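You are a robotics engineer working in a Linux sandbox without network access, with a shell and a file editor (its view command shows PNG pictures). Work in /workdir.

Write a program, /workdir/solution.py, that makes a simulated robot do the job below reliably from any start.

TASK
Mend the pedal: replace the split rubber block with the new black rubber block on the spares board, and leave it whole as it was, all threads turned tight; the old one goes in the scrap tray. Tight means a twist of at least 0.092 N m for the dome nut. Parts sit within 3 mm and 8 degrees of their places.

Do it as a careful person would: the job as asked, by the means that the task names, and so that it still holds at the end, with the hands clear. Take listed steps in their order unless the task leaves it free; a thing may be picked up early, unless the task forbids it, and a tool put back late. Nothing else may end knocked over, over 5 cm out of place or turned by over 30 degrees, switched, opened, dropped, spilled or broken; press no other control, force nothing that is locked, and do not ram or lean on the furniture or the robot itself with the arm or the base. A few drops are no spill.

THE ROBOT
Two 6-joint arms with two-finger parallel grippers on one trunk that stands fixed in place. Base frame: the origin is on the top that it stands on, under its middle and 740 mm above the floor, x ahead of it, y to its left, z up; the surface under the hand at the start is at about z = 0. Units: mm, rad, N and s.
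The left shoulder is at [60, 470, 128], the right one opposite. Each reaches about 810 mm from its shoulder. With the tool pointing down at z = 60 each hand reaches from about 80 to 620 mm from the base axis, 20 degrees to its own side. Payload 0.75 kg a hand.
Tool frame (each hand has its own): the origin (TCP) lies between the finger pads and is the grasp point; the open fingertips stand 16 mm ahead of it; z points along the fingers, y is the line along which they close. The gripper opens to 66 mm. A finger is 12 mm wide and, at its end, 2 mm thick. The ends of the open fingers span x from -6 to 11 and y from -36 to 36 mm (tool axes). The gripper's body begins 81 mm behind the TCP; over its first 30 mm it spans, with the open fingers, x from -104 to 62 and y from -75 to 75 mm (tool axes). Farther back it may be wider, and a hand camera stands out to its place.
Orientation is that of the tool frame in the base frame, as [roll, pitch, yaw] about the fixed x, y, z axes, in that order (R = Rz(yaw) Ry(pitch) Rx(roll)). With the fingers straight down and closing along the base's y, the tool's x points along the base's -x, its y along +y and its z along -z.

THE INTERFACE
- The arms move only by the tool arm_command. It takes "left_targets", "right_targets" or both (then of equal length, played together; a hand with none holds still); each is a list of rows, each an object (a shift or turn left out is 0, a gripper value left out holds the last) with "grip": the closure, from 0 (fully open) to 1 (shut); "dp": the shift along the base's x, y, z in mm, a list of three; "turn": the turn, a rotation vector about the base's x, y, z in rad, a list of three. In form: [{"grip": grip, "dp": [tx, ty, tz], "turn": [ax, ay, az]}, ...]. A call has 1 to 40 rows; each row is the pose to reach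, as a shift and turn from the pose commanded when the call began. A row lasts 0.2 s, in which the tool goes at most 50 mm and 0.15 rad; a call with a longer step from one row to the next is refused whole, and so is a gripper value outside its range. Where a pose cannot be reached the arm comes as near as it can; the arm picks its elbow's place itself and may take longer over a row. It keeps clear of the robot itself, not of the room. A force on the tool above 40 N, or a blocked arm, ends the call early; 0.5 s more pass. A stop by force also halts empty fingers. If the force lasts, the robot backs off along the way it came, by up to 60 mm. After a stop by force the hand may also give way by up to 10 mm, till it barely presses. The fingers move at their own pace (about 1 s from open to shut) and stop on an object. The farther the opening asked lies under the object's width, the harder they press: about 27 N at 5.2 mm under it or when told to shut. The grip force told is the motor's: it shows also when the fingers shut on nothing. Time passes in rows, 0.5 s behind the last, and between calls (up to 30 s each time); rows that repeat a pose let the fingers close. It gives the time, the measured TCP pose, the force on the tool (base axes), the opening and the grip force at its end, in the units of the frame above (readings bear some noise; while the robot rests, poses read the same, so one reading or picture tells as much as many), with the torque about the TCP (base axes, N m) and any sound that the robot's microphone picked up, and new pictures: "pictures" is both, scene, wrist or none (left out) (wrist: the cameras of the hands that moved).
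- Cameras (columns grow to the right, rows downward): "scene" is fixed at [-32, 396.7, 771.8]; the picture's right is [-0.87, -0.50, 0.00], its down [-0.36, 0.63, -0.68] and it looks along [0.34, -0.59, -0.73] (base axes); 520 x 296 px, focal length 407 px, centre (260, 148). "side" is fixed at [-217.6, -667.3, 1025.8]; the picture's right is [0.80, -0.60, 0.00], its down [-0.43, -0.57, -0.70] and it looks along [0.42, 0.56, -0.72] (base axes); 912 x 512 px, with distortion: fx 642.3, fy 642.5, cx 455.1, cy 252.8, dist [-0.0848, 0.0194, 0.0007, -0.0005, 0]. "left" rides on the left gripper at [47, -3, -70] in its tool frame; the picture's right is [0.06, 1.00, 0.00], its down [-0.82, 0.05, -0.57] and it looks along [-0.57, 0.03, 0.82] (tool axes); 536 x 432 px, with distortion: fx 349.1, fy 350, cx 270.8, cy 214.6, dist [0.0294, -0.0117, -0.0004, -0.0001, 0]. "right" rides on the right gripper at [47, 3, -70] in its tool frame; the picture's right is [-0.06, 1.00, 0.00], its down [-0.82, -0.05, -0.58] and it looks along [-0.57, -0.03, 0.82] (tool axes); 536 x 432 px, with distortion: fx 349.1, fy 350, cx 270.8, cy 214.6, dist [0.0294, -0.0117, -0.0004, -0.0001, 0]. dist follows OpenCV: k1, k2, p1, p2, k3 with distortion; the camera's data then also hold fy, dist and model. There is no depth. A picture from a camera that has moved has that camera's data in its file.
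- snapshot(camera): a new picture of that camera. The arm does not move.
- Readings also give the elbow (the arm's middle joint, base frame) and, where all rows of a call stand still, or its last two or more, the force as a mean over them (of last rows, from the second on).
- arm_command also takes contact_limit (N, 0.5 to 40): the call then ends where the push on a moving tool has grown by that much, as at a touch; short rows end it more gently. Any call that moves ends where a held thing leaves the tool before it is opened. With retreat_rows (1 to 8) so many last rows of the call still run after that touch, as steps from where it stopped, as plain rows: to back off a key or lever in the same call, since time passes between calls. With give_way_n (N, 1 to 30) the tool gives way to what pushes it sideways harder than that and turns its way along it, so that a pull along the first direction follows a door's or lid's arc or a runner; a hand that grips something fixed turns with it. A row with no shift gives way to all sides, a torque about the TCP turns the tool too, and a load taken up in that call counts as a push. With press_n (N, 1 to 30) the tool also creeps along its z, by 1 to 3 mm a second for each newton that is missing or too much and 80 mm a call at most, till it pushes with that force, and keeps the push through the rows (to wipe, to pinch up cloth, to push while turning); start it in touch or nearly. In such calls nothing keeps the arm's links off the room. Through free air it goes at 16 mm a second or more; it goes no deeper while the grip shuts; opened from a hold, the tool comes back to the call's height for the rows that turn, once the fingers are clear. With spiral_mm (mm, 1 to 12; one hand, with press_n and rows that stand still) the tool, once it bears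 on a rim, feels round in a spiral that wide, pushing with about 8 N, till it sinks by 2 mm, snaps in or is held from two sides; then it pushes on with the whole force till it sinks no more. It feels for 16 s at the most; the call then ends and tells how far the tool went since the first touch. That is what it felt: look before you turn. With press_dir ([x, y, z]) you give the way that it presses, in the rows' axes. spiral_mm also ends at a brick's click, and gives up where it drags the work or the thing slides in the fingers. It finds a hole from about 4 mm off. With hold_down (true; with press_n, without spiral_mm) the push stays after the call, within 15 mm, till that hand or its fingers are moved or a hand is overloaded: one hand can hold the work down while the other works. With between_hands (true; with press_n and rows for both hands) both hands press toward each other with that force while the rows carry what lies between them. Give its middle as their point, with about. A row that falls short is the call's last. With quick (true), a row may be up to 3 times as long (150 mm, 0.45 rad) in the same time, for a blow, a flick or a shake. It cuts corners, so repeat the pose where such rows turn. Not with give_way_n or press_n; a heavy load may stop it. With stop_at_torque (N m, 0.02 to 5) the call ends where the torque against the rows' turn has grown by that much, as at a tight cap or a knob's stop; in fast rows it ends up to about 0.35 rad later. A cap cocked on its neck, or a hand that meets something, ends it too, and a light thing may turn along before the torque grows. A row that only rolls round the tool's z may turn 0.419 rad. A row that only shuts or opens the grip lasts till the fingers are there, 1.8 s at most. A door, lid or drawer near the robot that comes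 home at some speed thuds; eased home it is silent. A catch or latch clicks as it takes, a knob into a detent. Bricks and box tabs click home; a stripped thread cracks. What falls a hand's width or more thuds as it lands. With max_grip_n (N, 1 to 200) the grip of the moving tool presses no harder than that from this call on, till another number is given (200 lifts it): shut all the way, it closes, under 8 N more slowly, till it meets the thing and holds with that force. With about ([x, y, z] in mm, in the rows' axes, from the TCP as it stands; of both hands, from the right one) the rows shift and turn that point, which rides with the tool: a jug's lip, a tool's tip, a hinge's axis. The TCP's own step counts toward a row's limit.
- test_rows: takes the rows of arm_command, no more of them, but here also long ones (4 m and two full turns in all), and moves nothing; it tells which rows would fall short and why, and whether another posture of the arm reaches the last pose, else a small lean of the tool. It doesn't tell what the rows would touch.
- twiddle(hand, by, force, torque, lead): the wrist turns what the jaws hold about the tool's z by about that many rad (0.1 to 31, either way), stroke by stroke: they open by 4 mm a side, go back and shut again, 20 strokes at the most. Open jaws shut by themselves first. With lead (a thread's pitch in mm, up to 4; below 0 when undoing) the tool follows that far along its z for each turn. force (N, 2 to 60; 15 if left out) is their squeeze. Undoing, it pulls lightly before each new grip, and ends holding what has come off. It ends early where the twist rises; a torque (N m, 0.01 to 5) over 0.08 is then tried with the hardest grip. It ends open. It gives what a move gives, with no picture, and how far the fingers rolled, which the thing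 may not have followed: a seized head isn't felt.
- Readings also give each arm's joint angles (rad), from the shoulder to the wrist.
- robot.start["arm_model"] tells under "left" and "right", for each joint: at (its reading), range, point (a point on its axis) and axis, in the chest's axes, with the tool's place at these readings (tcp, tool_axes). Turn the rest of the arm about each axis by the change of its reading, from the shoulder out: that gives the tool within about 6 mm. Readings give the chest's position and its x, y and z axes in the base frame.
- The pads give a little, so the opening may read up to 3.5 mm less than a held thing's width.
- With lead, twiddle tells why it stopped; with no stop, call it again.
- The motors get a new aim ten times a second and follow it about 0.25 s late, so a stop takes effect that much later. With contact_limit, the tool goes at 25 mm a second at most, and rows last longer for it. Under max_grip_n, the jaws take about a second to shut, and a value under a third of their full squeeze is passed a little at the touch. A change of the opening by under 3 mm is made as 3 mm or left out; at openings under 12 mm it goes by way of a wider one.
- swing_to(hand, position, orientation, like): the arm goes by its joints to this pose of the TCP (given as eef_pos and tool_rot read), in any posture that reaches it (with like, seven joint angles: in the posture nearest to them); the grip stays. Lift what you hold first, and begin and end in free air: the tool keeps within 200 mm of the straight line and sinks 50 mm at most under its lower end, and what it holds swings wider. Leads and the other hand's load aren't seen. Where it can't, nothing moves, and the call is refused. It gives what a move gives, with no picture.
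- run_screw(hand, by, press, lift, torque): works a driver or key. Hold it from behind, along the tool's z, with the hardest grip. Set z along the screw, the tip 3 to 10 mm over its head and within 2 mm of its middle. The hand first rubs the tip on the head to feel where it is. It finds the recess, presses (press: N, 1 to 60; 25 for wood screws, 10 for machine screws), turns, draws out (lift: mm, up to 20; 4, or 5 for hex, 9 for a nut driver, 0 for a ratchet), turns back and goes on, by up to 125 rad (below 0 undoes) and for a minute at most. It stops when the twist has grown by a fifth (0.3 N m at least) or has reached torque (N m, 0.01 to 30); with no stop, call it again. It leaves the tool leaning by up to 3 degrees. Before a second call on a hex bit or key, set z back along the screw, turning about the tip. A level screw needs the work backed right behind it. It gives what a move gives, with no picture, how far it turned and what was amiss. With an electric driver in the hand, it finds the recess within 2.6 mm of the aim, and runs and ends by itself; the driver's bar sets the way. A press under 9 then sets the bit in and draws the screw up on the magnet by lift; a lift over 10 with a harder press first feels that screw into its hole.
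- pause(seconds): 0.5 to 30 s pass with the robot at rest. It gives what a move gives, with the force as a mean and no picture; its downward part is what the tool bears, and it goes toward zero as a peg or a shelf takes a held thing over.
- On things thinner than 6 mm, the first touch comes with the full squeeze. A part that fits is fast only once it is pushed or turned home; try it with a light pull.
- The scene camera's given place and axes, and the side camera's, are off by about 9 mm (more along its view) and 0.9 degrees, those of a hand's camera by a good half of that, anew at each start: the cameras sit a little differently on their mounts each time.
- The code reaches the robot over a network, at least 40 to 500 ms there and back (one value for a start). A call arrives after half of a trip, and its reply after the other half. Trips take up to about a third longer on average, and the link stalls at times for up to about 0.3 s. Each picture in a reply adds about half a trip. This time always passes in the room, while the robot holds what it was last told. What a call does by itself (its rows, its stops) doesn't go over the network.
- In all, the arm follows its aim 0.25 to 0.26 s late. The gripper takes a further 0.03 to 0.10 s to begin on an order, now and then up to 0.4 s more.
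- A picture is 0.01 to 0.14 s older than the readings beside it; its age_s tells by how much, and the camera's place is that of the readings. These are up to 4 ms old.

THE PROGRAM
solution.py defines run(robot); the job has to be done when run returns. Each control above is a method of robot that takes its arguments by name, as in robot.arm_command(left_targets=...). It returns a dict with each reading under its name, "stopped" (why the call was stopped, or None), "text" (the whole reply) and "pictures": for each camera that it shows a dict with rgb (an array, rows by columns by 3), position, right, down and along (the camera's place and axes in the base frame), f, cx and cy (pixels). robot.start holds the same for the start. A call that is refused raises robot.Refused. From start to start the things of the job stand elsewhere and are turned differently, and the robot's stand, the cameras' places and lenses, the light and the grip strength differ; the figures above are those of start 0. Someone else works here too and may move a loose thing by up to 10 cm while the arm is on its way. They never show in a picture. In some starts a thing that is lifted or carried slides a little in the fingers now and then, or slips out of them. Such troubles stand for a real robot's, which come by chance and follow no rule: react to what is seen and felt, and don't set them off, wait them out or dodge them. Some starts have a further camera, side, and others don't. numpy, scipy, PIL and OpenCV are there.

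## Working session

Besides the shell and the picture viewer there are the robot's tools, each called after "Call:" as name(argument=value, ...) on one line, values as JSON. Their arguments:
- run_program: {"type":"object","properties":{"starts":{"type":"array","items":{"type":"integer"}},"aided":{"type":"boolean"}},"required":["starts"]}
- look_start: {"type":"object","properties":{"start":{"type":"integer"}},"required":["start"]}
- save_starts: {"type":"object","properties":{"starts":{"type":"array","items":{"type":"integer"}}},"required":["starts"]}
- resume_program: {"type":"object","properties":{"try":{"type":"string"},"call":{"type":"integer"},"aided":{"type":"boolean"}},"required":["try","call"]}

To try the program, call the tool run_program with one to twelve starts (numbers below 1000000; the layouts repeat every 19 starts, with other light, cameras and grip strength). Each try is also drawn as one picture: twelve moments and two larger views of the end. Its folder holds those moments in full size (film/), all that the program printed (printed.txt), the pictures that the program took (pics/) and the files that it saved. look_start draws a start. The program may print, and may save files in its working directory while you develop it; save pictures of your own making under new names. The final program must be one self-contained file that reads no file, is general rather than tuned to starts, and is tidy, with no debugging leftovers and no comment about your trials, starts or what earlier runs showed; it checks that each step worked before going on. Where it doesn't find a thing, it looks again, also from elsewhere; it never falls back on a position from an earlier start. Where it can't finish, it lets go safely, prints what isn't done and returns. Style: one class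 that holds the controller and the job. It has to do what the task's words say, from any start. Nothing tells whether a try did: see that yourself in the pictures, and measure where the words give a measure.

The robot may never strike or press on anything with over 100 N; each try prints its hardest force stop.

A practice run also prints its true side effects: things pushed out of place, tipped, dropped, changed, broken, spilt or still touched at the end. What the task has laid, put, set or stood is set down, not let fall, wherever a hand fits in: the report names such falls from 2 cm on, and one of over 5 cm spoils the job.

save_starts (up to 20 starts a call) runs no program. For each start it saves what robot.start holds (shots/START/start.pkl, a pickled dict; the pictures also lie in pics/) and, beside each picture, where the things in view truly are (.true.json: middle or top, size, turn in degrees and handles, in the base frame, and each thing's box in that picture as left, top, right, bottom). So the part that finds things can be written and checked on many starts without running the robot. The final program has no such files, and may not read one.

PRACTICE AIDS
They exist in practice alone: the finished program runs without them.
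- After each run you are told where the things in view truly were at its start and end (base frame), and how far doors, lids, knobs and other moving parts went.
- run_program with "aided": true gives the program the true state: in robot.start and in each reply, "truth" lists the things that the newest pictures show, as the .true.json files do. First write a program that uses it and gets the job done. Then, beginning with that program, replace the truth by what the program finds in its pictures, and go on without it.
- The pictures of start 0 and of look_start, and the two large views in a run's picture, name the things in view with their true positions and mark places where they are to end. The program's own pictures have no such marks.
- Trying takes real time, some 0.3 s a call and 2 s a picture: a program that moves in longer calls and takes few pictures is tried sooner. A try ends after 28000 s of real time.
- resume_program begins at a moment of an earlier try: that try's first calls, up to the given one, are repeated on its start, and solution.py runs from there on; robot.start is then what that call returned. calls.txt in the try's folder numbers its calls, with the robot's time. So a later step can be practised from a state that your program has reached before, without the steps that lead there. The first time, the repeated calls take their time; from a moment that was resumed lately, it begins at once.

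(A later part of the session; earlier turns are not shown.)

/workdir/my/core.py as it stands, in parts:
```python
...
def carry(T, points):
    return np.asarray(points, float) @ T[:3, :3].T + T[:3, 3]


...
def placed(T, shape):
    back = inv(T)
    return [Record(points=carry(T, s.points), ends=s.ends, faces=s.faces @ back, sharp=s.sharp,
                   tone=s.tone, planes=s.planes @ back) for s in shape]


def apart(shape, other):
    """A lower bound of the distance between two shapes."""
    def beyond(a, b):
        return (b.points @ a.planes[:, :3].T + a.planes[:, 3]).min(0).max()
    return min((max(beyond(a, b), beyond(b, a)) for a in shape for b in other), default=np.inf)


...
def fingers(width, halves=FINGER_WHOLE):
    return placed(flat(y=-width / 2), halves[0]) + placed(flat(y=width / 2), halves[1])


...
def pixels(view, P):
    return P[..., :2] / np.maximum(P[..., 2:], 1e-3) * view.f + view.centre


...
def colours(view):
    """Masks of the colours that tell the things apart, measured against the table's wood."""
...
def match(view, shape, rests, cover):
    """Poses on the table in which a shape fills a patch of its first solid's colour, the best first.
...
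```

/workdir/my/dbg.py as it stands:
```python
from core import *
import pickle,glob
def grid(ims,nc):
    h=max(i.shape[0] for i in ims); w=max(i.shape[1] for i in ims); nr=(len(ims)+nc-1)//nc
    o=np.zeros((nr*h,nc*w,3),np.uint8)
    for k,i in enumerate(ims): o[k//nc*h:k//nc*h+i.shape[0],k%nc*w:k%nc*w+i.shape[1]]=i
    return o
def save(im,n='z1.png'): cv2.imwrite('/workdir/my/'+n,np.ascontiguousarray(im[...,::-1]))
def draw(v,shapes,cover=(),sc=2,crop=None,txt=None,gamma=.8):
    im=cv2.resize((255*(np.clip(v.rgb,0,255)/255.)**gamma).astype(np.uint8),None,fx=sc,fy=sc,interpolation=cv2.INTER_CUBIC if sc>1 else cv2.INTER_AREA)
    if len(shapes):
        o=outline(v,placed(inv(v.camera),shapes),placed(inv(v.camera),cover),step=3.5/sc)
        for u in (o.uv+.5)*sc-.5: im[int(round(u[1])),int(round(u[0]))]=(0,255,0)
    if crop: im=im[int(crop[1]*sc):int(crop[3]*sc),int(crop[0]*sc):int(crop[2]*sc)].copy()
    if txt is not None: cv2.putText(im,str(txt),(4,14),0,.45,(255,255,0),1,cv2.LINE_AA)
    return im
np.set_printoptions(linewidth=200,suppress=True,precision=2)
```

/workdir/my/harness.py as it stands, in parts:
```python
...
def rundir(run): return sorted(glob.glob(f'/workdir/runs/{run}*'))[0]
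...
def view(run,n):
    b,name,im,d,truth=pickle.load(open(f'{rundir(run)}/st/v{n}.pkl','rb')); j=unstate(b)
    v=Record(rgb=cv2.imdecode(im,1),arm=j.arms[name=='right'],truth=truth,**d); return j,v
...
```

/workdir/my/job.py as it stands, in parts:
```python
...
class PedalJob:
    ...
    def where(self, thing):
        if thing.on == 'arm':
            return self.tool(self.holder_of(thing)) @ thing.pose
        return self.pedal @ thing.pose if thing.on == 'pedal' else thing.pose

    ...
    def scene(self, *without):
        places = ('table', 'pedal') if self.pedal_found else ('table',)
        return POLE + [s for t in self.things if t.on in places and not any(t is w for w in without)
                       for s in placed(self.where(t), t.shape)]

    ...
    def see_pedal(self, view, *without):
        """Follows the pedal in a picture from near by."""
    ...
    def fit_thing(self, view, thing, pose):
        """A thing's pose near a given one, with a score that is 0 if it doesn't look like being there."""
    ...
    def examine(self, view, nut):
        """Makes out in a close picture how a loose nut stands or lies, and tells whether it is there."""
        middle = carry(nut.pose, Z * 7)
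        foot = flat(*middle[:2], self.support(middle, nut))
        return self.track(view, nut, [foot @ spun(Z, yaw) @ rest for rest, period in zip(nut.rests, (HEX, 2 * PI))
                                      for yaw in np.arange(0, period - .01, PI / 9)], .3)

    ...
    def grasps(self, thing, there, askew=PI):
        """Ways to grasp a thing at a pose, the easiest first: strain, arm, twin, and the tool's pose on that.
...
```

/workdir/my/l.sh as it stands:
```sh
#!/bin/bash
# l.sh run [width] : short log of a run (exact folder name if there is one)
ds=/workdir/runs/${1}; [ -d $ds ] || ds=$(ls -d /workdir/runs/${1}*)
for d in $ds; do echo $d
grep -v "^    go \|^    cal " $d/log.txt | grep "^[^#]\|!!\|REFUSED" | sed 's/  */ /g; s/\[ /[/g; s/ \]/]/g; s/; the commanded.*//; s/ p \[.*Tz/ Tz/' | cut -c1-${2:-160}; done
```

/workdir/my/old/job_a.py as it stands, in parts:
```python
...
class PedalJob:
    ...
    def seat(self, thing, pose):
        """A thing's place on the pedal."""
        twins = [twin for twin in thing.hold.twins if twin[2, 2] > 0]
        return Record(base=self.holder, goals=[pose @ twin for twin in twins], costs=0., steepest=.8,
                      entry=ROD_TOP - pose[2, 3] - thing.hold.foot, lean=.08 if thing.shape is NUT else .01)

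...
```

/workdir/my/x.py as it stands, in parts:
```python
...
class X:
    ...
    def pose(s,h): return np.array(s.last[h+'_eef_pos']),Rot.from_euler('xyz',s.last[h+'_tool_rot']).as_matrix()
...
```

```bash
cd /workdir; my/l.sh 030_start2 170 | head -120; cat my/t21.py
```

```text
/workdir/runs/030_start2
STEP 9 fasten ['second dome nut'] after call 483 t 965.0
 match 0.41 1.11 [291.49 87.78 18.] 0.0
 match 0.37 1.12 [288.36 91.69 12.] 1.0
 match 0.33 1.1 [300.77 212.86 12.] 1.0
 match 0.33 1.11 [302.71 207.98 18.] 0.0
 match 0.32 1.07 [298.74 149.53 18.] 0.0
 match 0.31 1.08 [294.82 151.97 12.] 1.0
 fit second dome nut 0.25 51 0.22 [-5.88 -2.32 -0.02 -0. 0. -9.39] -0.0
 fit second dome nut 0.24 40 0.28 [0.75 3.37 -0.07 0. -0.01 2.95] 1.0
 fit second dome nut 0.08 30 0.26 [-1.84 5.99 -0.14 -0. -0. -2.51] 0.0
 match 0.58 1.08 [433.42 -109.22 6.] 0.0
 match 0.52 1.08 [428.37 -104.74 0.] 1.0
 fit second dome nut 0.13 39 0.1 [2.27 1.7 -0.01 0. 0. 0.67] -0.0
 fit second dome nut 0.25 52 0.57 [0.51 1.74 0.08 0. 0.01 -0.24] 1.0
 fit second dome nut 0.26 51 0.79 [1.6 3.22 -0.03 -0.01 -0. 2.5] 1.0
 fit second dome nut 0.25 58 0.79 [1.69 3.21 -0.13 -0.01 -0.01 -7.58] 1.0
 fit second dome nut 0.22 59 0.81 [2.04 2.88 -0.26 -0.01 -0.01 6.3] 1.0
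 fit second dome nut 0.52 54 0.93 [2.25 2.31 0.29 0. -0.01 -15.16] 0.0
 fit second dome nut 0.26 52 0.88 [2.48 -0.3 0.06 0. 0. -3.53] 0.0
 fit second dome nut 0.19 50 0.86 [3.53 1.54 0.13 0. -0.01 -4.82] 0.0
 fit second dome nut 0.23 47 0.84 [3.22 3.8 0.19 -0.01 -0.01 2.2] -0.0
 fit second dome nut 0.24 49 0.83 [1.44 4.07 0.21 -0.02 0.01 -5.08] -0.0
 fit second dome nut 0.24 51 0.85 [2.64 2.51 0.18 0.01 -0.01 2.59] 0.0
 fit second dome nut 0.24 53 0.86 [1.63 1.51 -0.04 -0.01 0.01 -6.] -0.0
 fit second dome nut 0.28 54 0.8 [0.42 2.74 0.11 -0.01 -0.01 8.56] -0.0
 fit second dome nut 0.41 56 0.76 [-1.46 1.56 0.39 -0.01 -0.01 1.48] -0.0
 fit second dome nut 0.28 57 0.86 [1.96 0.6 -0.01 -0. 0.01 -0.05] 0.0
 fit second dome nut 0.27 58 0.87 [1.68 -0.65 -0.13 -0. 0.01 -2.76] 0.0
 fit second dome nut 0.23 58 0.87 [1.87 -0.56 0.2 0.01 0.01 -7.71] -0.0
 fit second dome nut 0.19 59 0.78 [0.47 1.9 -0.16 0. 0. 1.76] -0.0
 fit second dome nut 0.19 59 0.79 [1.68 1.52 -0.03 0.01 -0. -5.04] -0.0
 fit second dome nut 0.2 58 0.82 [3.4 0.27 0.18 -0.01 -0.01 3.56] 0.0
 fit second dome nut 0.21 56 0.86 [2.49 0.25 -0.05 -0. -0.01 5.02] 0.0
 fit second dome nut 0.41 47 0.94 [1.48 -0.64 0.13 -0.01 -0.02 9.72] 0.0
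 fit second dome nut 0.55 55 0.94 [1.74 -0.1 0.53 -0.02 -0.01 1.74] 0.0
 TROUBLE there is no way to take the second dome nut to its place
 match 0.62 1.09 [435.64 -107.84 6.] 0.0
 match 0.56 1.11 [429.65 -104.22 0.] 1.0
 fit second dome nut 0.44 33 0.65 [-1.66 0.26 0.04 0. -0. -2.1] 0.0
 fit second dome nut 0.16 32 0.15 [-1.34 2.79 0.01 0. -0. -3.48] 0.0
 fit second dome nut 0.19 43 0.58 [-0.29 1.23 0.06 -0.01 -0. 1.69] 1.0
 fit second dome nut 0.27 58 0.8 [1.38 2.96 0.05 -0.01 -0.01 1.6] 1.0
 fit second dome nut 0.17 62 0.57 [-2.19 -5.74 0.01 0. -0.01 -3.43] 1.0
 fit second dome nut 0.18 60 0.82 [1.15 1.22 -0.05 0. 0. -0.12] 1.0
 fit second dome nut 0.52 54 0.94 [2.19 2.37 0.14 0.03 0. -15.59] -0.0
 fit second dome nut 0.21 45 0.87 [2.68 -0.76 0.26 0. 0. -2.34] -0.0
 fit second dome nut 0.19 49 0.86 [3.26 1.19 0.09 0. -0. -0.64] 0.0
 fit second dome nut 0.24 47 0.83 [2.63 4.09 -0.15 -0. -0. 1.68] 0.0
 fit second dome nut 0.22 50 0.83 [1.97 4.3 -0.06 0.01 0.01 -4.12] 0.0
 fit second dome nut 0.24 52 0.86 [3.01 2.11 0.07 -0. -0. 5.32] -0.0
 fit second dome nut 0.22 53 0.88 [1.59 0.81 0. 0.01 -0. -2.57] 0.0
 fit second dome nut 0.34 55 0.78 [-0.36 3.02 0.1 -0.01 -0.02 12.7] -0.0
 fit second dome nut 0.42 56 0.77 [-1.59 1.54 0.29 0.01 -0.02 1.45] -0.0
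 fit second dome nut 0.26 57 0.86 [1.78 0.12 0.01 -0.01 0. -2.58] 0.0
 fit second dome nut 0.24 58 0.87 [2. -0.16 -0.1 -0. 0.01 -5.7] 0.0
 fit second dome nut 0.2 59 0.84 [0.68 0.21 0.07 -0.01 -0. -1.69] 0.0
 fit second dome nut 0.2 59 0.81 [0.54 1.24 -0.16 -0.01 0.01 0.67] 0.0
 fit second dome nut 0.18 58 0.82 [1.97 0.98 -0.14 0. 0.01 -3.29] -0.0
 fit second dome nut 0.18 58 0.82 [2.41 1.26 -0.03 0. -0.01 1.43] -0.0
 fit second dome nut 0.21 56 0.87 [2.16 0.37 -0.1 0. -0. 5.23] -0.0
 fit second dome nut 0.46 55 0.95 [0.45 -1.73 0.38 -0. -0. 15.45] 0.0
 fit second dome nut 0.53 55 0.94 [1.66 -0.05 0.36 0. -0.03 1.66] 0.0
 TROUBLE there is no way to take the second dome nut to its place
 match 0.61 1.08 [421.81 -103.57 6.] 0.0
 match 0.55 1.08 [428.31 -104.19 0.] 1.0
 fit second dome nut 0.55 38 0.66 [-1.14 -0.3 -0.04 0. -0.02 0.66] 0.0
 fit second dome nut 0.53 37 0.66 [1.21 2.35 0.06 0.01 -0.01 -8.04] 0.0
 fit second dome nut 0.28 43 0.63 [0.68 1.28 0.09 -0.01 0.01 2.48] 1.0
 fit second dome nut 0.16 60 0.76 [0.79 -0.78 -0.04 -0.01 -0.01 -4.3] 1.0
 fit second dome nut 0.21 60 0.73 [2.52 1.66 -0.08 0.01 0.01 3.97] 1.0
 fit second dome nut 0.16 61 0.75 [-1.3 -0.29 0.06 0. 0.01 1.31] 1.0
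 fit second dome nut 0.46 53 0.88 [0.17 1.98 0.17 0.01 0.01 -15.11] -0.0
 fit second dome nut 0.18 48 0.8 [0.32 0.35 -0.01 0. 0. -2.75] -0.0
 fit second dome nut 0.2 53 0.73 [1.73 0.64 0.04 -0. 0.01 -3.48] -0.0
 fit second dome nut 0.15 52 0.72 [0.57 1.93 0.02 0. 0. -0.39] 0.0
 fit second dome nut 0.14 52 0.73 [0.53 3.03 0.16 -0.02 0.01 1.55] -0.0
 fit second dome nut 0.17 53 0.73 [-1.07 2.2 -0.06 -0.01 -0. -1.12] -0.0
 fit second dome nut 0.17 53 0.78 [0.2 0.56 0. 0. -0.01 0.37] -0.0
 fit second dome nut 0.26 53 0.83 [0.35 0.25 0.03 -0.01 0. -0.55] -0.0
 fit second dome nut 0.29 54 0.85 [0.72 0.25 -0.03 0.02 -0.01 1.28] -0.0
 fit second dome nut 0.31 53 0.86 [0.36 -0.03 -0.01 0.02 0. -1.36] 0.0
 fit second dome nut 0.24 48 0.8 [0.23 -1.23 0.02 -0. 0. -6.29] 0.0
 fit second dome nut 0.2 57 0.73 [-0.69 -1.52 0.08 0. 0.01 -1.94] 0.0
 fit second dome nut 0.18 57 0.67 [-1.94 1.12 -0.05 0. -0. 1.65] -0.0
 fit second dome nut 0.16 58 0.7 [-0.4 0.47 0.11 0. 0.01 -0.03] 0.0
 fit second dome nut 0.14 58 0.74 [-0.45 -0.84 0.05 -0. 0. 8.05] 0.0
 fit second dome nut 0.21 57 0.77 [0.77 0.83 0. -0. -0. 4.95] 0.0
 fit second dome nut 0.45 48 0.89 [-0.61 -1.58 0.05 0.01 -0.01 17.54] 0.0
 fit second dome nut 0.49 54 0.89 [0.12 -0.19 0.19 0.02 -0.02 1.45] 0.0
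 TROUBLE there is no way to take the second dome nut to its place
 match 0.83 1.11 [428.22 -103.72 0.] 1.0
 match 0.82 1.09 [432.69 -109.12 6.] 0.0
 fit second dome nut 0.62 37 0.92 [-2.05 -0.56 -0.02 0. 0.01 2.18] 0.0
 fit second dome nut 0.32 39 0.89 [-1.31 1.41 -0.02 0. 0.01 -4.11] 1.0
 fit second dome nut 0.23 38 0.68 [-6. 7.95 0.02 0. -0. -2.51] -0.0
 fit second dome nut 0.25 55 0.83 [3.66 3.58 0.12 -0.01 -0.01 0.11] 1.0
 fit second dome nut 0.27 56 0.83 [4.01 3.79 -0.04 -0. 0.01 -3.87] 1.0
 fit second dome nut 0.23 56 0.83 [4.14 3.26 0.09 0. 0.01 1.53] 1.0
 fit second dome nut 0.59 51 0.97 [4.03 2.69 0.28 -0.01 0.01 -15.97] -0.0
 fit second dome nut 0.29 42 0.91 [4.14 -0.06 0.06 -0. 0. -1.63] -0.0
 fit second dome nut 0.24 44 0.89 [4.25 2.74 0.03 -0.01 0. 4.18] -0.0
 fit second dome nut 0.3 44 0.89 [3.92 4.13 0.36 -0. -0.02 -1.44] 0.0
 fit second dome nut 0.3 48 0.88 [4.02 4.3 0.3 -0.01 0. -2.82] -0.0
 fit second dome nut 0.27 51 0.9 [3.95 1.93 0.15 -0.01 -0. 1.21] -0.0
 fit second dome nut 0.23 51 0.91 [3.19 1.11 0.05 0.01 -0. -3.27] 0.0
 fit second dome nut 0.43 54 0.82 [1.61 3.56 0.15 -0.01 -0.02 12.81] -0.0
 fit second dome nut 0.48 54 0.84 [0.64 2.1 0.19 0. 0. 1.74] 0.0
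 fit second dome nut 0.34 56 0.86 [0.49 0.36 0.05 -0.02 -0. -8.35] -0.0
 fit second dome nut 0.3 56 0.91 [2.95 -0.79 0.14 -0.01 0. -8.19] 0.0
 fit second dome nut 0.3 57 0.86 [1.47 2.27 0.17 0. -0.01 2.89] -0.0
 fit second dome nut 0.23 58 0.88 [2.04 0.13 0.35 0. 0. -6.43] 0.0
 fit second dome nut 0.26 49 0.85 [4.52 1.7 -0.08 0. 0. -4.04] -0.0
 fit second dome nut 0.23 55 0.85 [3.33 1.7 -0.13 -0. 0.01 0.83] -0.0
 fit second dome nut 0.27 54 0.89 [3.25 0.98 0.21 -0.01 -0.01 -0.27] 0.0
 fit second dome nut 0.55 53 0.97 [2.62 -0.92 0.34 -0.01 -0.02 14.29] 0.0
 fit second dome nut 0.6 52 0.98 [3.59 0.43 0.35 -0. 0. 1.8] -0.0
 TROUBLE there is no way to take the second dome nut to its place
 match 0.85 1.08 [435.58 -106. 6.] 0.0
 match 0.77 1.1 [429.06 -102.94 0.] 1.0
from plan import *
for st,spots in ((2,((200,-40),(150,-120),(250,-100),(400,-130),(420,60))),(5,((140,100),(380,240)))):
  for x,y in spots:
    o=[]
    for yaw in np.arange(6)*PI/3+.2:
        j=make(st); n=j.nuts[0]; n.on='table'; n.pose=flat(x,y,0,yaw)@NUT_RESTS[1]; t=time.time()
        try: j.bring(n,j.rod_place(n))
        except RuntimeError as e: j.out.append('ERR')
        o.append(' '.join(j.out).replace('fir:','')+f' {time.time()-t:.0f}s')
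    print(st,x,y,' | '.join(o),flush=True)
```

View /workdir/runs/030_start2/film.png

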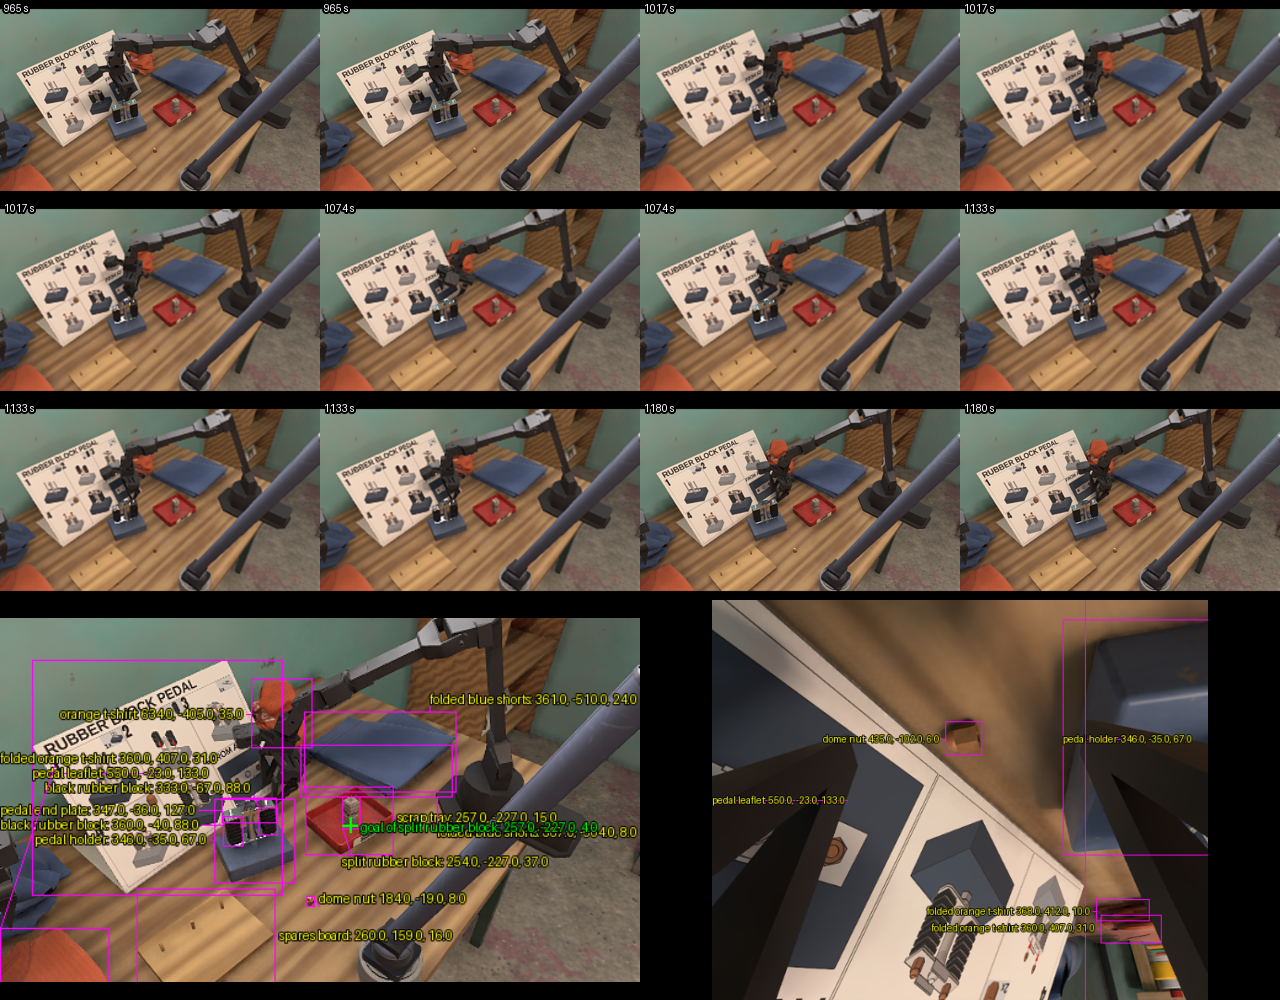

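```bash
cd /workdir/my; ls ../runs/030_start2/st | head -40; cat plan.py; cat > t22.py <<'E'
from harness import *
import sys
j,v=view('030_start2',int(sys.argv[1]))
n=j.nuts[1]; j.examine(v,n) if 0 else None
j.note=lambda *a:None
j.examine(v,n)
print(n.pose.round(2), j.leaflet.pose.round(2), j.pedal.round(2))
there=j.where(n)
g=j.grasps(n,there)
print(len(g))
for strain,arm,twin,grasp in g:
    T=there@twin@grasp
    sc=j.scene(n); tips=placed(T,fingers(22))
    a=(apart(tips,TABLE),apart(placed(T,HAND_BODY),sc+TABLE),apart(tips,sc))
    print(round(strain,2),arm.name,T[:3,2].round(2),round(-grasp[2,2],2),np.round(a,1))
E
python t22.py $(ls ../runs/030_start2/st | grep ^v | sed 's/v//;s/.pkl//' | sort -n | tail -1) | head -80
```

```text
s10.pkl
s9.pkl
v486.pkl
v489.pkl
v491.pkl
v493.pkl
v495.pkl
v499.pkl
v501.pkl
v503.pkl
v505.pkl
v507.pkl
v509.pkl
v517.pkl
v519.pkl
v521.pkl
v529.pkl
v531.pkl
v533.pkl
v541.pkl
v543.pkl
v545.pkl
v553.pkl
v555.pkl
v557.pkl
v565.pkl
v567.pkl
v569.pkl
v577.pkl
v579.pkl
v581.pkl
from harness import *
import kin,sys
class Sim(Dev):
    def motors(s,arm): q=getattr(arm,'q',None); q=s.home(arm) if q is None else q; return q,forward(arm.shoulder,q)
    def width(s,arm): return arm.load.hold.across-1 if arm.load else 40
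    def note(s,*a): pass
    def find(s,t): pass
    def pick(s,arm,thing,grasp):
        T=s.where(thing)@grasp
        q=reach_for(arm.shoulder,T@flat(z=-50)); arm.q=None
        if q is None or s.route(arm,q) is None: s.out.append('NOROUTE')
        arm.q=reach_for(arm.shoulder,T); s.take(arm,thing)
        s.out.append(f"{thing.name[:3]}:{arm.name[0]}{rotvec((grasp @ spun(Y, PI))[:3, :3])[1]:.1f}"+('s' if norm(grasp[:3,3]-Z*thing.hold.pinch)>TIP-thing.hold.depth+.1 else ''))
    def put(s,arm,place,goal):
        G=s.where(place.base)@goal if place.base else goal
        T=G@inv(arm.load.pose); arm.q=reach_for(arm.shoulder,flat(z=30)@s.tool(arm))
        q=reach_for(arm.shoulder,flat(z=place.entry+22)@T)
        if q is None or s.route(arm,q) is None: s.out.append('NOROUTE2')
        arm.q=reach_for(arm.shoulder,T); s.leave(arm); arm.q=None
        if not place.base: s.out.append(f'({G[0,3]:.0f},{G[1,3]:.0f})')
    def undo(s,nut):
        arm=s.nearer_arm(s.where(nut)); lim=s.free_roll(arm,nut); r=s.on_flats(arm,nut,lim); T=s.wrench(arm,nut,r)
        arm.q=reach_for(arm.shoulder,T,r); s.take(arm,nut); s.out.append(f'undo:{arm.name[0]} {lim[1]-lim[0]:.1f} {np.arccos(min(1,-T[2,2])):.2f}')
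def make(st):
    d=pickle.load(open(f'/workdir/shots/{st}/start.pkl','rb'))
    j=Sim(Record(start=d)); th=kin.truth(st); j.out=[]
    g=lambda n:[t for t in th if t['name']==n]
    P=lambda t,z=0:flat(*t['centre'][:2],z,np.radians(t['yaw']))
    j.pedal=P(g('pedal holder')[0]); j.pedal_found=True
    if carry(inv(j.pedal),g('split rubber block')[0]['centre'])[0]<0: j.pedal=j.pedal@spun(Z,PI)
    tr=g('scrap tray') or g('scrap tray top'); j.tray.pose=P(tr[0]); j.tray.on='table'
    b=[t for t in g('black rubber block') if t['centre'][2]<60][0]; j.new.pose=P(b,b['centre'][2])@spun(Y,np.radians(b['tilt'])); j.new.on='table'
    if g('spares board'): j.board.pose=P(g('spares board')[0]); j.board.on='table'
    l=g('pedal leaflet')[0]; j.leaflet.pose=flat(*l['centre'][:2],0,np.radians(l['yaw']+90))@flat(-96.5); j.leaflet.on='table'
    m=(CELLS[...,0]>60)&(CELLS[...,0]<480)&(np.abs(CELLS[...,1])<360)&(norm(CELLS-j.pedal[:3,3],axis=2)>80)
    j.free=cv2.distanceTransform(m.view(np.uint8),cv2.DIST_L2,5)*CELL
    return j
if __name__=='__main__':
  for st in map(int,sys.argv[1:]):
    j=make(st); t=time.time()
    try:
        for x in j.nuts+[j.plate]: j.take_off(x)
        j.scrap(j.old); j.put_on(j.new); j.put_on(j.plate)
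        for n in j.nuts[::-1]: j.bring(n,j.rod_place(n))
    except RuntimeError as e: j.out.append('ERR '+str(e))
    print(st,f'{time.time()-t:.0f}s',' '.join(j.out),flush=True)
[[   0.31   -0.      0.95  424.1 ]
 [   0.95    0.     -0.31 -101.06]
 [  -0.      1.      0.      6.43]
 [   0.      0.      0.      1.  ]] [[  1.     0.06   0.   458.81]
 [ -0.06   1.     0.    -6.73]
 [  0.     0.     1.     0.  ]
 [  0.     0.     0.     1.  ]] [[ -0.41   0.91   0.   341.04]
 [ -0.91  -0.41   0.   -36.13]
 [  0.     0.     1.     0.  ]
 [  0.     0.     0.     1.  ]]
200
0.0 right [-0. -0. -1.] 0.0 [  3.4 -49.7   8.8]
0.02 right [-0. -0. -1.] 0.0 [  3.4 -20.2  15.1]
0.23 right [-0.28  0.09 -0.96] 0.3 [  2.1 -82.9 -10.9]
0.23 right [ 0.28 -0.09 -0.96] -0.3 [  2.1 -10.7  15. ]
0.24 right [ 0.28 -0.09 -0.96] -0.3 [  2.1 -49.5  15. ]
0.24 right [-0.28  0.09 -0.96] 0.3 [  2.1 -45.1  -0.6]
0.67 right [ 0.47 -0.16 -0.87] -0.5 [  1.3 -65.6   4.5]
0.67 right [ 0.47 -0.16 -0.87] -0.5 [  1.4 -31.9  13. ]
0.67 right [-0. -0. -1.] 0.0 [  5.4 -49.    9.5]
0.68 right [-0. -0. -1.] 0.0 [  5.4 -19.5  15.8]
0.71 right [-0.47  0.16 -0.87] 0.5 [  1.4 -66.5 -13.9]
0.71 right [-0.47  0.16 -0.87] 0.5 [   1.3 -112.5  -24.1]
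0.85 left [ 0.47 -0.16 -0.87] -0.5 [  1.4 -31.9  13. ]
0.86 left [ 0.47 -0.16 -0.87] -0.5 [  1.3 -65.6   4.5]
0.89 right [-0.28  0.09 -0.96] 0.3 [  4.  -82.8 -10.8]
0.9 right [ 0.28 -0.09 -0.96] -0.3 [  4.  -10.5  16.2]
0.9 right [ 0.28 -0.09 -0.96] -0.3 [  4.  -49.2  16.2]
0.91 right [-0.28  0.09 -0.96] 0.3 [  4.  -45.   -0.5]
0.94 right [ 0.55 -0.18 -0.81] -0.58 [  1.1 -67.8  -1.1]
0.94 right [ 0.55 -0.18 -0.81] -0.58 [  1.1 -46.8   7.5]
1.0 right [-0. -0. -1.] 0.0 [  3.4 -49.7   8.7]
1.01 right [-0. -0. -1.] 0.0 [  3.4 -17.3   5.2]
1.01 right [-0. -0. -1.] 0.0 [  3.4 -37.1  -1.9]
1.03 right [-0. -0. -1.] 0.0 [  3.4 -20.2  10.9]
1.06 right [-0.55  0.18 -0.81] 0.58 [  1.1 -89.7 -19.5]
1.1 right [-0.55  0.18 -0.81] 0.58 [   1.1 -125.8  -29.5]
1.1 left [ 0.55 -0.18 -0.81] -0.58 [  1.1 -67.8  -1.1]
1.12 left [ 0.55 -0.18 -0.81] -0.58 [  1.1 -46.8   7.5]
1.18 right [ 0.61 -0.2  -0.76] -0.64 [  0.9 -64.1  -5.7]
1.19 right [ 0.61 -0.2  -0.76] -0.64 [  0.9 -55.1   3. ]
1.23 right [ 0.29  0.06 -0.96] -0.26 [  2.1 -10.7   5.1]
1.23 right [ 0.2  -0.22 -0.96] -0.26 [  2.1 -38.9   7.1]
1.23 right [-0.2   0.22 -0.96] 0.26 [  2.1 -64.7 -17.4]
1.23 left [ 0.61 -0.2  -0.76] -0.64 [  0.9 -64.1  -5.7]
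1.24 right [-0.2   0.22 -0.96] 0.26 [  2.1 -36.5  -9.5]
1.24 right [ 0.2  -0.22 -0.96] -0.26 [  2.1 -13.   11.1]
1.25 right [ 0.29  0.06 -0.96] -0.26 [  2.1 -22.3  -3.2]
1.25 left [ 0.61 -0.2  -0.76] -0.64 [  0.9 -55.1   3. ]
1.28 right [-0.29 -0.06 -0.96] 0.26 [  2.1 -45.1  -0.7]
1.29 right [-0.29 -0.06 -0.96] 0.26 [  2.1 -82.9 -11. ]
1.34 right [ 0.47 -0.16 -0.87] -0.5 [  3.1 -64.8   5.2]
1.34 right [ 0.47 -0.16 -0.87] -0.5 [  3.1 -31.9  13.4]
1.36 right [-0.61  0.2  -0.76] 0.64 [   0.9 -135.4  -33.6]
1.38 right [-0.61  0.2  -0.76] 0.64 [   0.9 -105.9  -23.8]
1.38 right [-0.47  0.16 -0.87] 0.5 [  3.1 -66.9 -14.2]
1.39 right [-0.47  0.16 -0.87] 0.5 [   3.1 -112.9  -24.4]
1.51 left [ 0.47 -0.16 -0.87] -0.5 [  3.1 -31.9  13.4]
1.53 left [ 0.47 -0.16 -0.87] -0.5 [  3.1 -64.8   5.2]
1.61 right [ 0.55 -0.18 -0.81] -0.58 [  2.7 -67.6  -0.5]
1.61 right [ 0.55 -0.18 -0.81] -0.58 [  2.7 -46.8   7.9]
1.67 right [ 0.49  0.1  -0.87] -0.43 [  1.4 -26.8  -4. ]
1.67 right [ 0.33 -0.37 -0.87] -0.43 [  1.3 -61.1  -3.1]
1.67 right [-0.33  0.37 -0.87] 0.43 [  1.3 -83.7 -28.1]
1.67 right [-0. -0. -1.] 0.0 [  5.4 -49.1   9.4]
1.67 right [-0.33  0.37 -0.87] 0.43 [  1.4 -53.5 -20.1]
1.68 right [-0. -0. -1.] 0.0 [  5.4 -17.3   5.9]
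1.68 right [ 0.33 -0.37 -0.87] -0.43 [  1.4 -28.7   4.1]
1.68 right [-0. -0. -1.] 0.0 [  5.4 -36.5  -1.3]
1.68 right [ 0.49  0.1  -0.87] -0.43 [  1.3 -35.4 -11.5]
1.69 right [-0. -0. -1.] 0.0 [  5.4 -19.5  10.9]
1.73 right [-0. -0. -1.] 0.0 [  3.4 -37.   -2. ]
1.73 left [ 0.33 -0.37 -0.87] -0.43 [  1.4 -28.7   4.1]
1.74 right [-0. -0. -1.] 0.0 [  3.4 -19.9   2.6]
1.74 right [-0.55  0.18 -0.81] 0.58 [  2.7 -90.2 -20. ]
1.75 right [-0. -0. -1.] 0.0 [  3.4 -21.6  -0. ]
1.76 left [ 0.55 -0.18 -0.81] -0.58 [  2.7 -67.6  -0.5]
1.77 right [-0.55  0.18 -0.81] 0.58 [   2.7 -126.3  -30. ]
1.79 left [ 0.55 -0.18 -0.81] -0.58 [  2.7 -46.8   7.9]
1.85 right [ 0.61 -0.2  -0.76] -0.64 [  2.4 -66.1  -5. ]Exception ignored on flushing sys.stdout:
BrokenPipeError: [Errno 32] Broken pipe
```

```bash
cd /workdir/my; grep -n "fit .*nut" ../runs/028_start*/log.txt | awk '{print $1,$3,$6,$7,$8}' | awk '$5<0.35' | head -20; cat t14.py; grep -n -B6 "fit .*nut .* 0.02 \[" ../runs/028_start44/log.txt | cut -c1-150 | head -30
```

```text
../runs/028_start39/log.txt:741: first 0.5 74 0.19
../runs/028_start44/log.txt:624: second 0.47 79 0.33
../runs/028_start44/log.txt:732: second 0.53 75 0.32
../runs/028_start44/log.txt:1028: first 0.33 63 0.02
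from harness import *
import sys
ims=[]
for a in sys.argv[1:]:
    run,ns=a.split(':')
    for n in map(int,ns.split(',')):
        j,v=view(run,n); j.note=lambda *a:None
        if v.arm.load:
            try: j.see_load(v)
            except RuntimeError: pass
        sh=[s for t in j.things if t.on and (t.hold is not None or t is j.holder) for s in placed(j.where(t),t.shape)]
        ims.append(draw(v,sh,j.fingers_in(v),sc=1,txt=n))
save(grid(ims,3))
1022-#595 arm r r3  t 1097.0 p [222.3, -32.3, 147.5] F [-0.5, -2.9, -3.6] Tz 0.25 w 11.8 g 27.0 q6 -1.758 
1023-    twist [0.18, 0.26, 0.25] 11.8
1024-#596 arm r r1  t 1097.9 p [222.1, -32.1, 147.6] F [-0.8, -1.5, -0.3] Tz -0.02 w 21.8 g 0.1 q6 -1.742 
1025-#597 arm r r5  t 1099.6 p [221.8, -31.2, 180.1] F [0.6, -0.4, -2.0] Tz -0.02 w 21.8 g 0.2 q6 -1.744 
1026-#598 snapshot {'camera': 'right'}
1027-    pedal 0.48 458 [-0.66 -0.74  0.23  0.05 -0.37  0.07]
1028:    fit first dome nut 0.33 63 0.02 [ 0.79  0.26 -1.18  0.04  0.42  3.84] 1.0
```

```bash
cd /workdir/my; cat > t23.py <<'E'
from harness import *
import sys
ims=[]
for run,n,k in (('028_start44',598,0),('028_start39',None,0)):
    if n is None:
        L=open(rundir(run)+'/log.txt').read().split('\n')[:741]; n=int([l for l in L if 'snapshot' in l][-1].split()[0][1:])
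    j,v=view(run,n); t=j.nuts[k]
    j.see_pedal(v,t); j.fit_thing(v,t,j.where(t))
    m=colours(v)['copper']; im=v.rgb.copy(); im[m]=im[m]//2+np.uint8([0,127,0])
    uv=pixels(v,carry(inv(v.camera),j.where(t)[:3,3])).astype(int)
    for x in (v.rgb,im): ims.append(cv2.resize(x[max(uv[1]-90,0):uv[1]+60,max(uv[0]-90,0):uv[0]+90],(540,450)))
cv2.imwrite('z1.png',np.vstack([np.hstack(ims[:2]),np.hstack(ims[2:])])[...,::-1])
E
python t23.py
```

```text
    pedal 0.48 458 [-0.66 -0.74  0.23  0.05 -0.37  0.07]
    fit first dome nut 0.33 63 0.02 [ 0.79  0.26 -1.18  0.04  0.42  3.84] 1.0
    pedal 0.54 415 [ 0.01  0.29 -0.52 -0.11 -0.01  0.16]
    fit first dome nut 0.5 74 0.19 [-0.25 -0.31 -1.47  0.16  0.35  0.26] 1.0
```

View /workdir/my/z1.png

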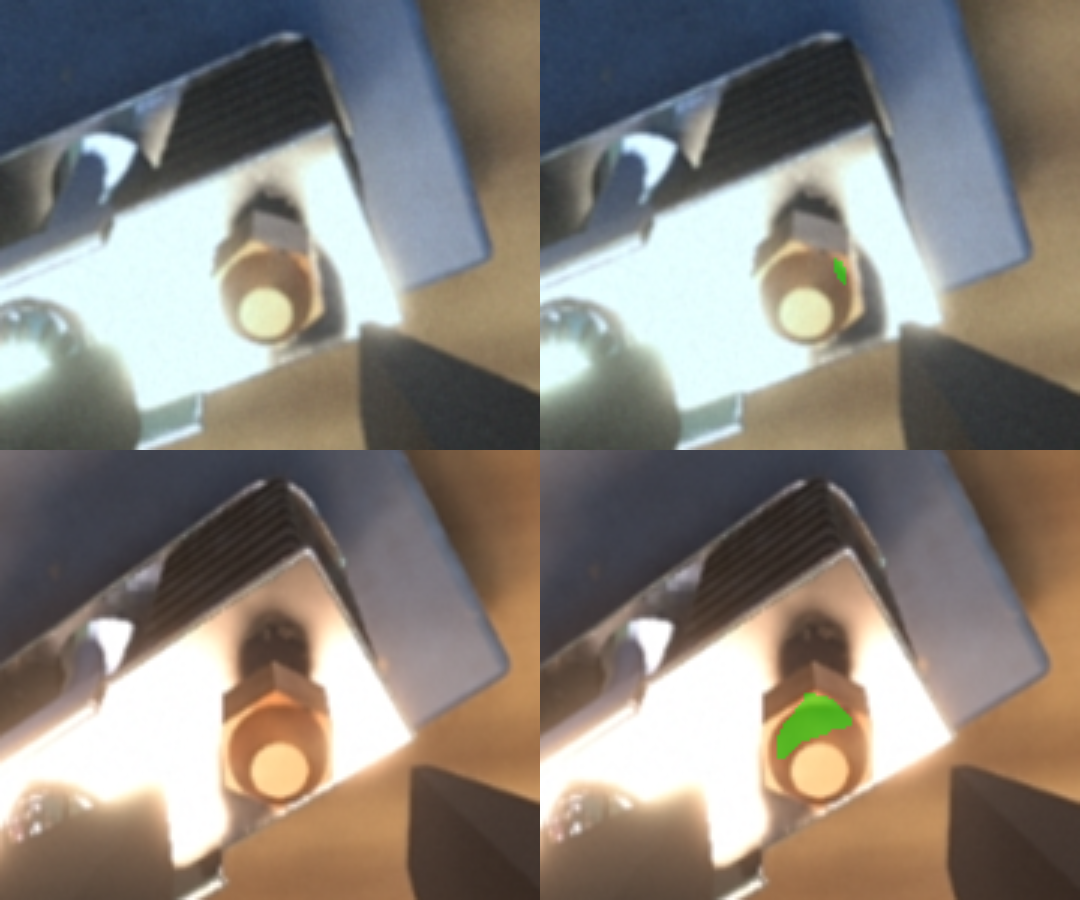

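```bash
cd /workdir/my; cat > t24.py <<'E'
from harness import *
import sys
from multiprocessing import Pool
def one(run):
    out=[]
    for f in sorted(glob.glob(rundir(run)+'/st/v*.pkl'),key=lambda f:int(f.split('/v')[-1][:-4])):
        n=int(f.split('/v')[-1][:-4]); j,v=view(run,n)
        if not getattr(j,'step',0)>=3: continue
        for t in j.nuts+[j.plate,j.new]:
            p=carry(j.pedal,t.seat[:3,3]+Z*(0 if t is not j.new else 25)); P=carry(inv(v.camera),p); uv=pixels(v,P)
            if not(P[2]>0 and norm(P)<165 and (uv>40).all() and (uv<v.size-40).all()) or v.arm.load: continue
            was=t.on,t.pose
            if t.on!='pedal': t.on,t.pose='pedal',t.seat
            if any(o is not t and o.on=='pedal' and norm(o.pose[:3,3]-t.pose[:3,3])<3 for o in j.things): t.on,t.pose=was; continue
            rec=[]; j.note=lambda *a:rec.append(a)
            try: j.see_pedal(v,t); j.fit_thing(v,t,j.where(t)); out.append((t.name[-3:],was[0]=='pedal',rec[-1][2],rec[-1][4],rec[-1][3],run,n))
            except RuntimeError: pass
            t.on,t.pose=was
    return out
R=sum(Pool(4).map(one,[d.split('/')[-1] for d in glob.glob('/workdir/runs/028*')]),[])
for k in ('nut','ate','ock'):
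  for there in (True,False):
    r=[x for x in R if x[0]==k and x[1]==there and x[4]>18]
    if r: print(k,there,len(r),'score',np.percentile([x[2] for x in r],(0,5,25,50,75,95,100)).round(2),'fill',np.percentile([x[3] for x in r],(0,5,25,50,75,95,100)).round(2))
    if r: print('   ',[(x[2],x[3],x[4],x[5][4:],x[6]) for x in sorted(r,key=lambda x:x[2]*(1 if there else -1))[:6]])
E
nproc; timeout 550 python t24.py
```

```text
2multiprocessing.pool.RemoteTraceback: 
"""
Traceback (most recent call last):
  File "/workdir/my/t24.py", line 6, in one
    for f in sorted(glob.glob(rundir(run)+'/st/v*.pkl'),key=lambda f:int(f.split('/v')[-1][:-4])):
             ~~~~~~^^^^^^^^^^^^^^^^^^^^^^^^^^^^^^^^^^^^^^^^^^^^^^^^^^^^^^^^^^^^^^^^^^^^^^^^^^^^^^
  File "/workdir/my/t24.py", line 6, in <lambda>
    for f in sorted(glob.glob(rundir(run)+'/st/v*.pkl'),key=lambda f:int(f.split('/v')[-1][:-4])):
                                                                     ~~~^^^^^^^^^^^^^^^^^^^^^^^^
ValueError: invalid literal for int() with base 10: 'iews'
"""

The above exception was the direct cause of the following exception:

Traceback (most recent call last):
  File "/workdir/my/t24.py", line 20, in <module>
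    R=sum(Pool(4).map(one,[d.split('/')[-1] for d in glob.glob('/workdir/runs/028*')]),[])
          ~~~~~~~~~~~^^^^^^^^^^^^^^^^^^^^^^^^^^^^^^^^^^^^^^^^^^^^^^^^^^^^^^^^^^^^^^^^^
ValueError: invalid literal for int() with base 10: 'iews'
```

```bash
cd /workdir/my; sed -i "s#/st/v\*.pkl#/st/v[0-9]*.pkl#; s/Pool(4)/Pool(2)/" t24.py; timeout 550 python t24.py
```

```text
nut True 108 score [0.27 0.35 0.46 0.51 0.58 0.64 0.65] fill [0.   0.07 0.42 0.51 0.61 0.71 0.75]
    [(np.float64(0.27), np.float64(0.0), 86, 'start44', 439), (np.float64(0.31), np.float64(0.01), 82, 'start44', 664), (np.float64(0.32), np.float64(0.34), 46, 'start44', 494), (np.float64(0.32), np.float64(0.01), 81, 'start44', 553), (np.float64(0.33), np.float64(0.02), 63, 'start44', 598), (np.float64(0.35), np.float64(0.03), 69, 'start44', 550)]
nut False 100 score [0.05 0.07 0.1  0.12 0.15 0.19 0.28] fill [0.   0.   0.   0.   0.01 0.26 0.58]
    [(np.float64(0.28), np.float64(0.24), 71, 'start31', 228), (np.float64(0.27), np.float64(0.46), 74, 'start36', 216), (np.float64(0.26), np.float64(0.56), 64, 'start31', 223), (np.float64(0.22), np.float64(0.58), 69, 'start31', 277), (np.float64(0.22), np.float64(0.41), 62, 'start27', 236), (np.float64(0.19), np.float64(0.01), 121, 'start31', 277)]
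ate True 94 score [0.49 0.55 0.62 0.66 0.71 0.76 0.82] fill [0.78 0.82 0.86 0.92 1.   1.   1.  ]
    [(np.float64(0.49), np.float64(0.86), 197, 'start44', 664), (np.float64(0.5), np.float64(0.87), 201, 'start44', 553), (np.float64(0.52), np.float64(0.88), 200, 'start44', 598), (np.float64(0.54), np.float64(0.89), 194, 'start39', 395), (np.float64(0.54), np.float64(0.93), 209, 'start44', 661), (np.float64(0.55), np.float64(0.87), 198, 'start39', 401)]
ate False 30 score [0.04 0.06 0.11 0.15 0.23 0.28 0.31] fill [0.64 0.67 0.73 0.78 0.87 0.9  0.92]
    [(np.float64(0.31), np.float64(0.79), 177, 'start36', 208), (np.float64(0.29), np.float64(0.69), 228, 'start36', 216), (np.float64(0.26), np.float64(0.92), 233, 'start30', 238), (np.float64(0.25), np.float64(0.75), 202, 'start31', 220), (np.float64(0.24), np.float64(0.77), 197, 'start27', 233), (np.float64(0.24), np.float64(0.89), 200, 'start30', 240)]
ock True 38 score [0.66 0.69 0.75 0.79 0.86 0.93 0.94] fill [0.2  0.23 0.26 0.29 0.36 0.91 0.93]
    [(np.float64(0.66), np.float64(0.32), 28, 'start44', 494), (np.float64(0.67), np.float64(0.24), 36, 'start39', 395), (np.float64(0.69), np.float64(0.23), 40, 'start39', 401), (np.float64(0.7), np.float64(0.26), 35, 'start44', 432), (np.float64(0.73), np.float64(0.3), 28, 'start39', 456), (np.float64(0.74), np.float64(0.24), 33, 'start41', 391)]
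```

```bash
cd /workdir/my; cat > t25.py <<'E'
import glob,re,sys,collections,numpy as np
D=collections.defaultdict(list)
for f in glob.glob(f'/workdir/runs/{sys.argv[1]}*/log.txt'):
    L=open(f).read().split('\n')
    for i,l in enumerate(L):
        m=re.match(r'    fit ([a-z ]+) ([\d.]+) (\d+) ([\d.]+) ',l)
        if m and not L[i+1].startswith('    fit') and not L[i-1].startswith(('    fit','    match')):
            D[m[1][-5:],'pedal' if L[i-1].startswith('    pedal') else 'table'].append((float(m[2]),int(m[3]),float(m[4]),f.split('/')[-2][4:],i))
for k,v in sorted(D.items()):
    print(k,len(v),'score',np.percentile([x[0] for x in v],(0,5,25,50,100)).round(2),'fill',np.percentile([x[2] for x in v],(0,5,25,50,100)).round(2),sorted(v)[:3])
E
python t25.py 028
```

```text
(' tray', 'table') 16 score [0.55 0.6  0.64 0.66 0.81] fill [0.75 0.77 0.84 0.9  0.97] [(0.55, 182, 0.89, 'start30', 452), (0.61, 178, 0.9, 'start44', 416), (0.61, 188, 0.85, 'start44', 429)]
('block', 'pedal') 7 score [0.76 0.77 0.8  0.83 0.88] fill [0.82 0.83 0.86 0.88 0.91] [(0.76, 115, 0.91, 'start31', 523), (0.78, 104, 0.9, 'start27', 622), (0.82, 79, 0.82, 'start44', 515)]
('block', 'table') 49 score [0.1  0.33 0.51 0.71 0.87] fill [0.29 0.75 0.92 0.94 1.  ] [(0.1, 90, 0.29, 'start27', 516), (0.28, 118, 1.0, 'start27', 508), (0.29, 141, 1.0, 'start27', 477)]
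('e nut', 'pedal') 30 score [0.33 0.45 0.49 0.54 0.64] fill [0.02 0.25 0.45 0.51 0.69] [(0.33, 63, 0.02, 'start44', 1027), (0.45, 79, 0.69, 'start30', 705), (0.46, 65, 0.56, 'start44', 1189)]
('e nut', 'table') 42 score [0.38 0.39 0.48 0.55 0.66] fill [0.66 0.69 0.73 0.76 0.98] [(0.38, 94, 0.78, 'start39', 680), (0.38, 97, 0.69, 'start44', 595), (0.39, 91, 0.7, 'start41', 606)]
('plate', 'pedal') 7 score [0.59 0.6  0.62 0.64 0.67] fill [0.5  0.53 0.61 0.79 0.95] [(0.59, 203, 0.5, 'start44', 574), (0.62, 201, 0.94, 'start41', 587), (0.63, 189, 0.61, 'start39', 520)]
('plate', 'table') 29 score [0.54 0.57 0.62 0.66 0.76] fill [0.36 0.41 0.48 0.84 0.88] [(0.54, 215, 0.42, 'start44', 383), (0.57, 226, 0.42, 'start44', 530), (0.58, 190, 0.41, 'start44', 524)]
```

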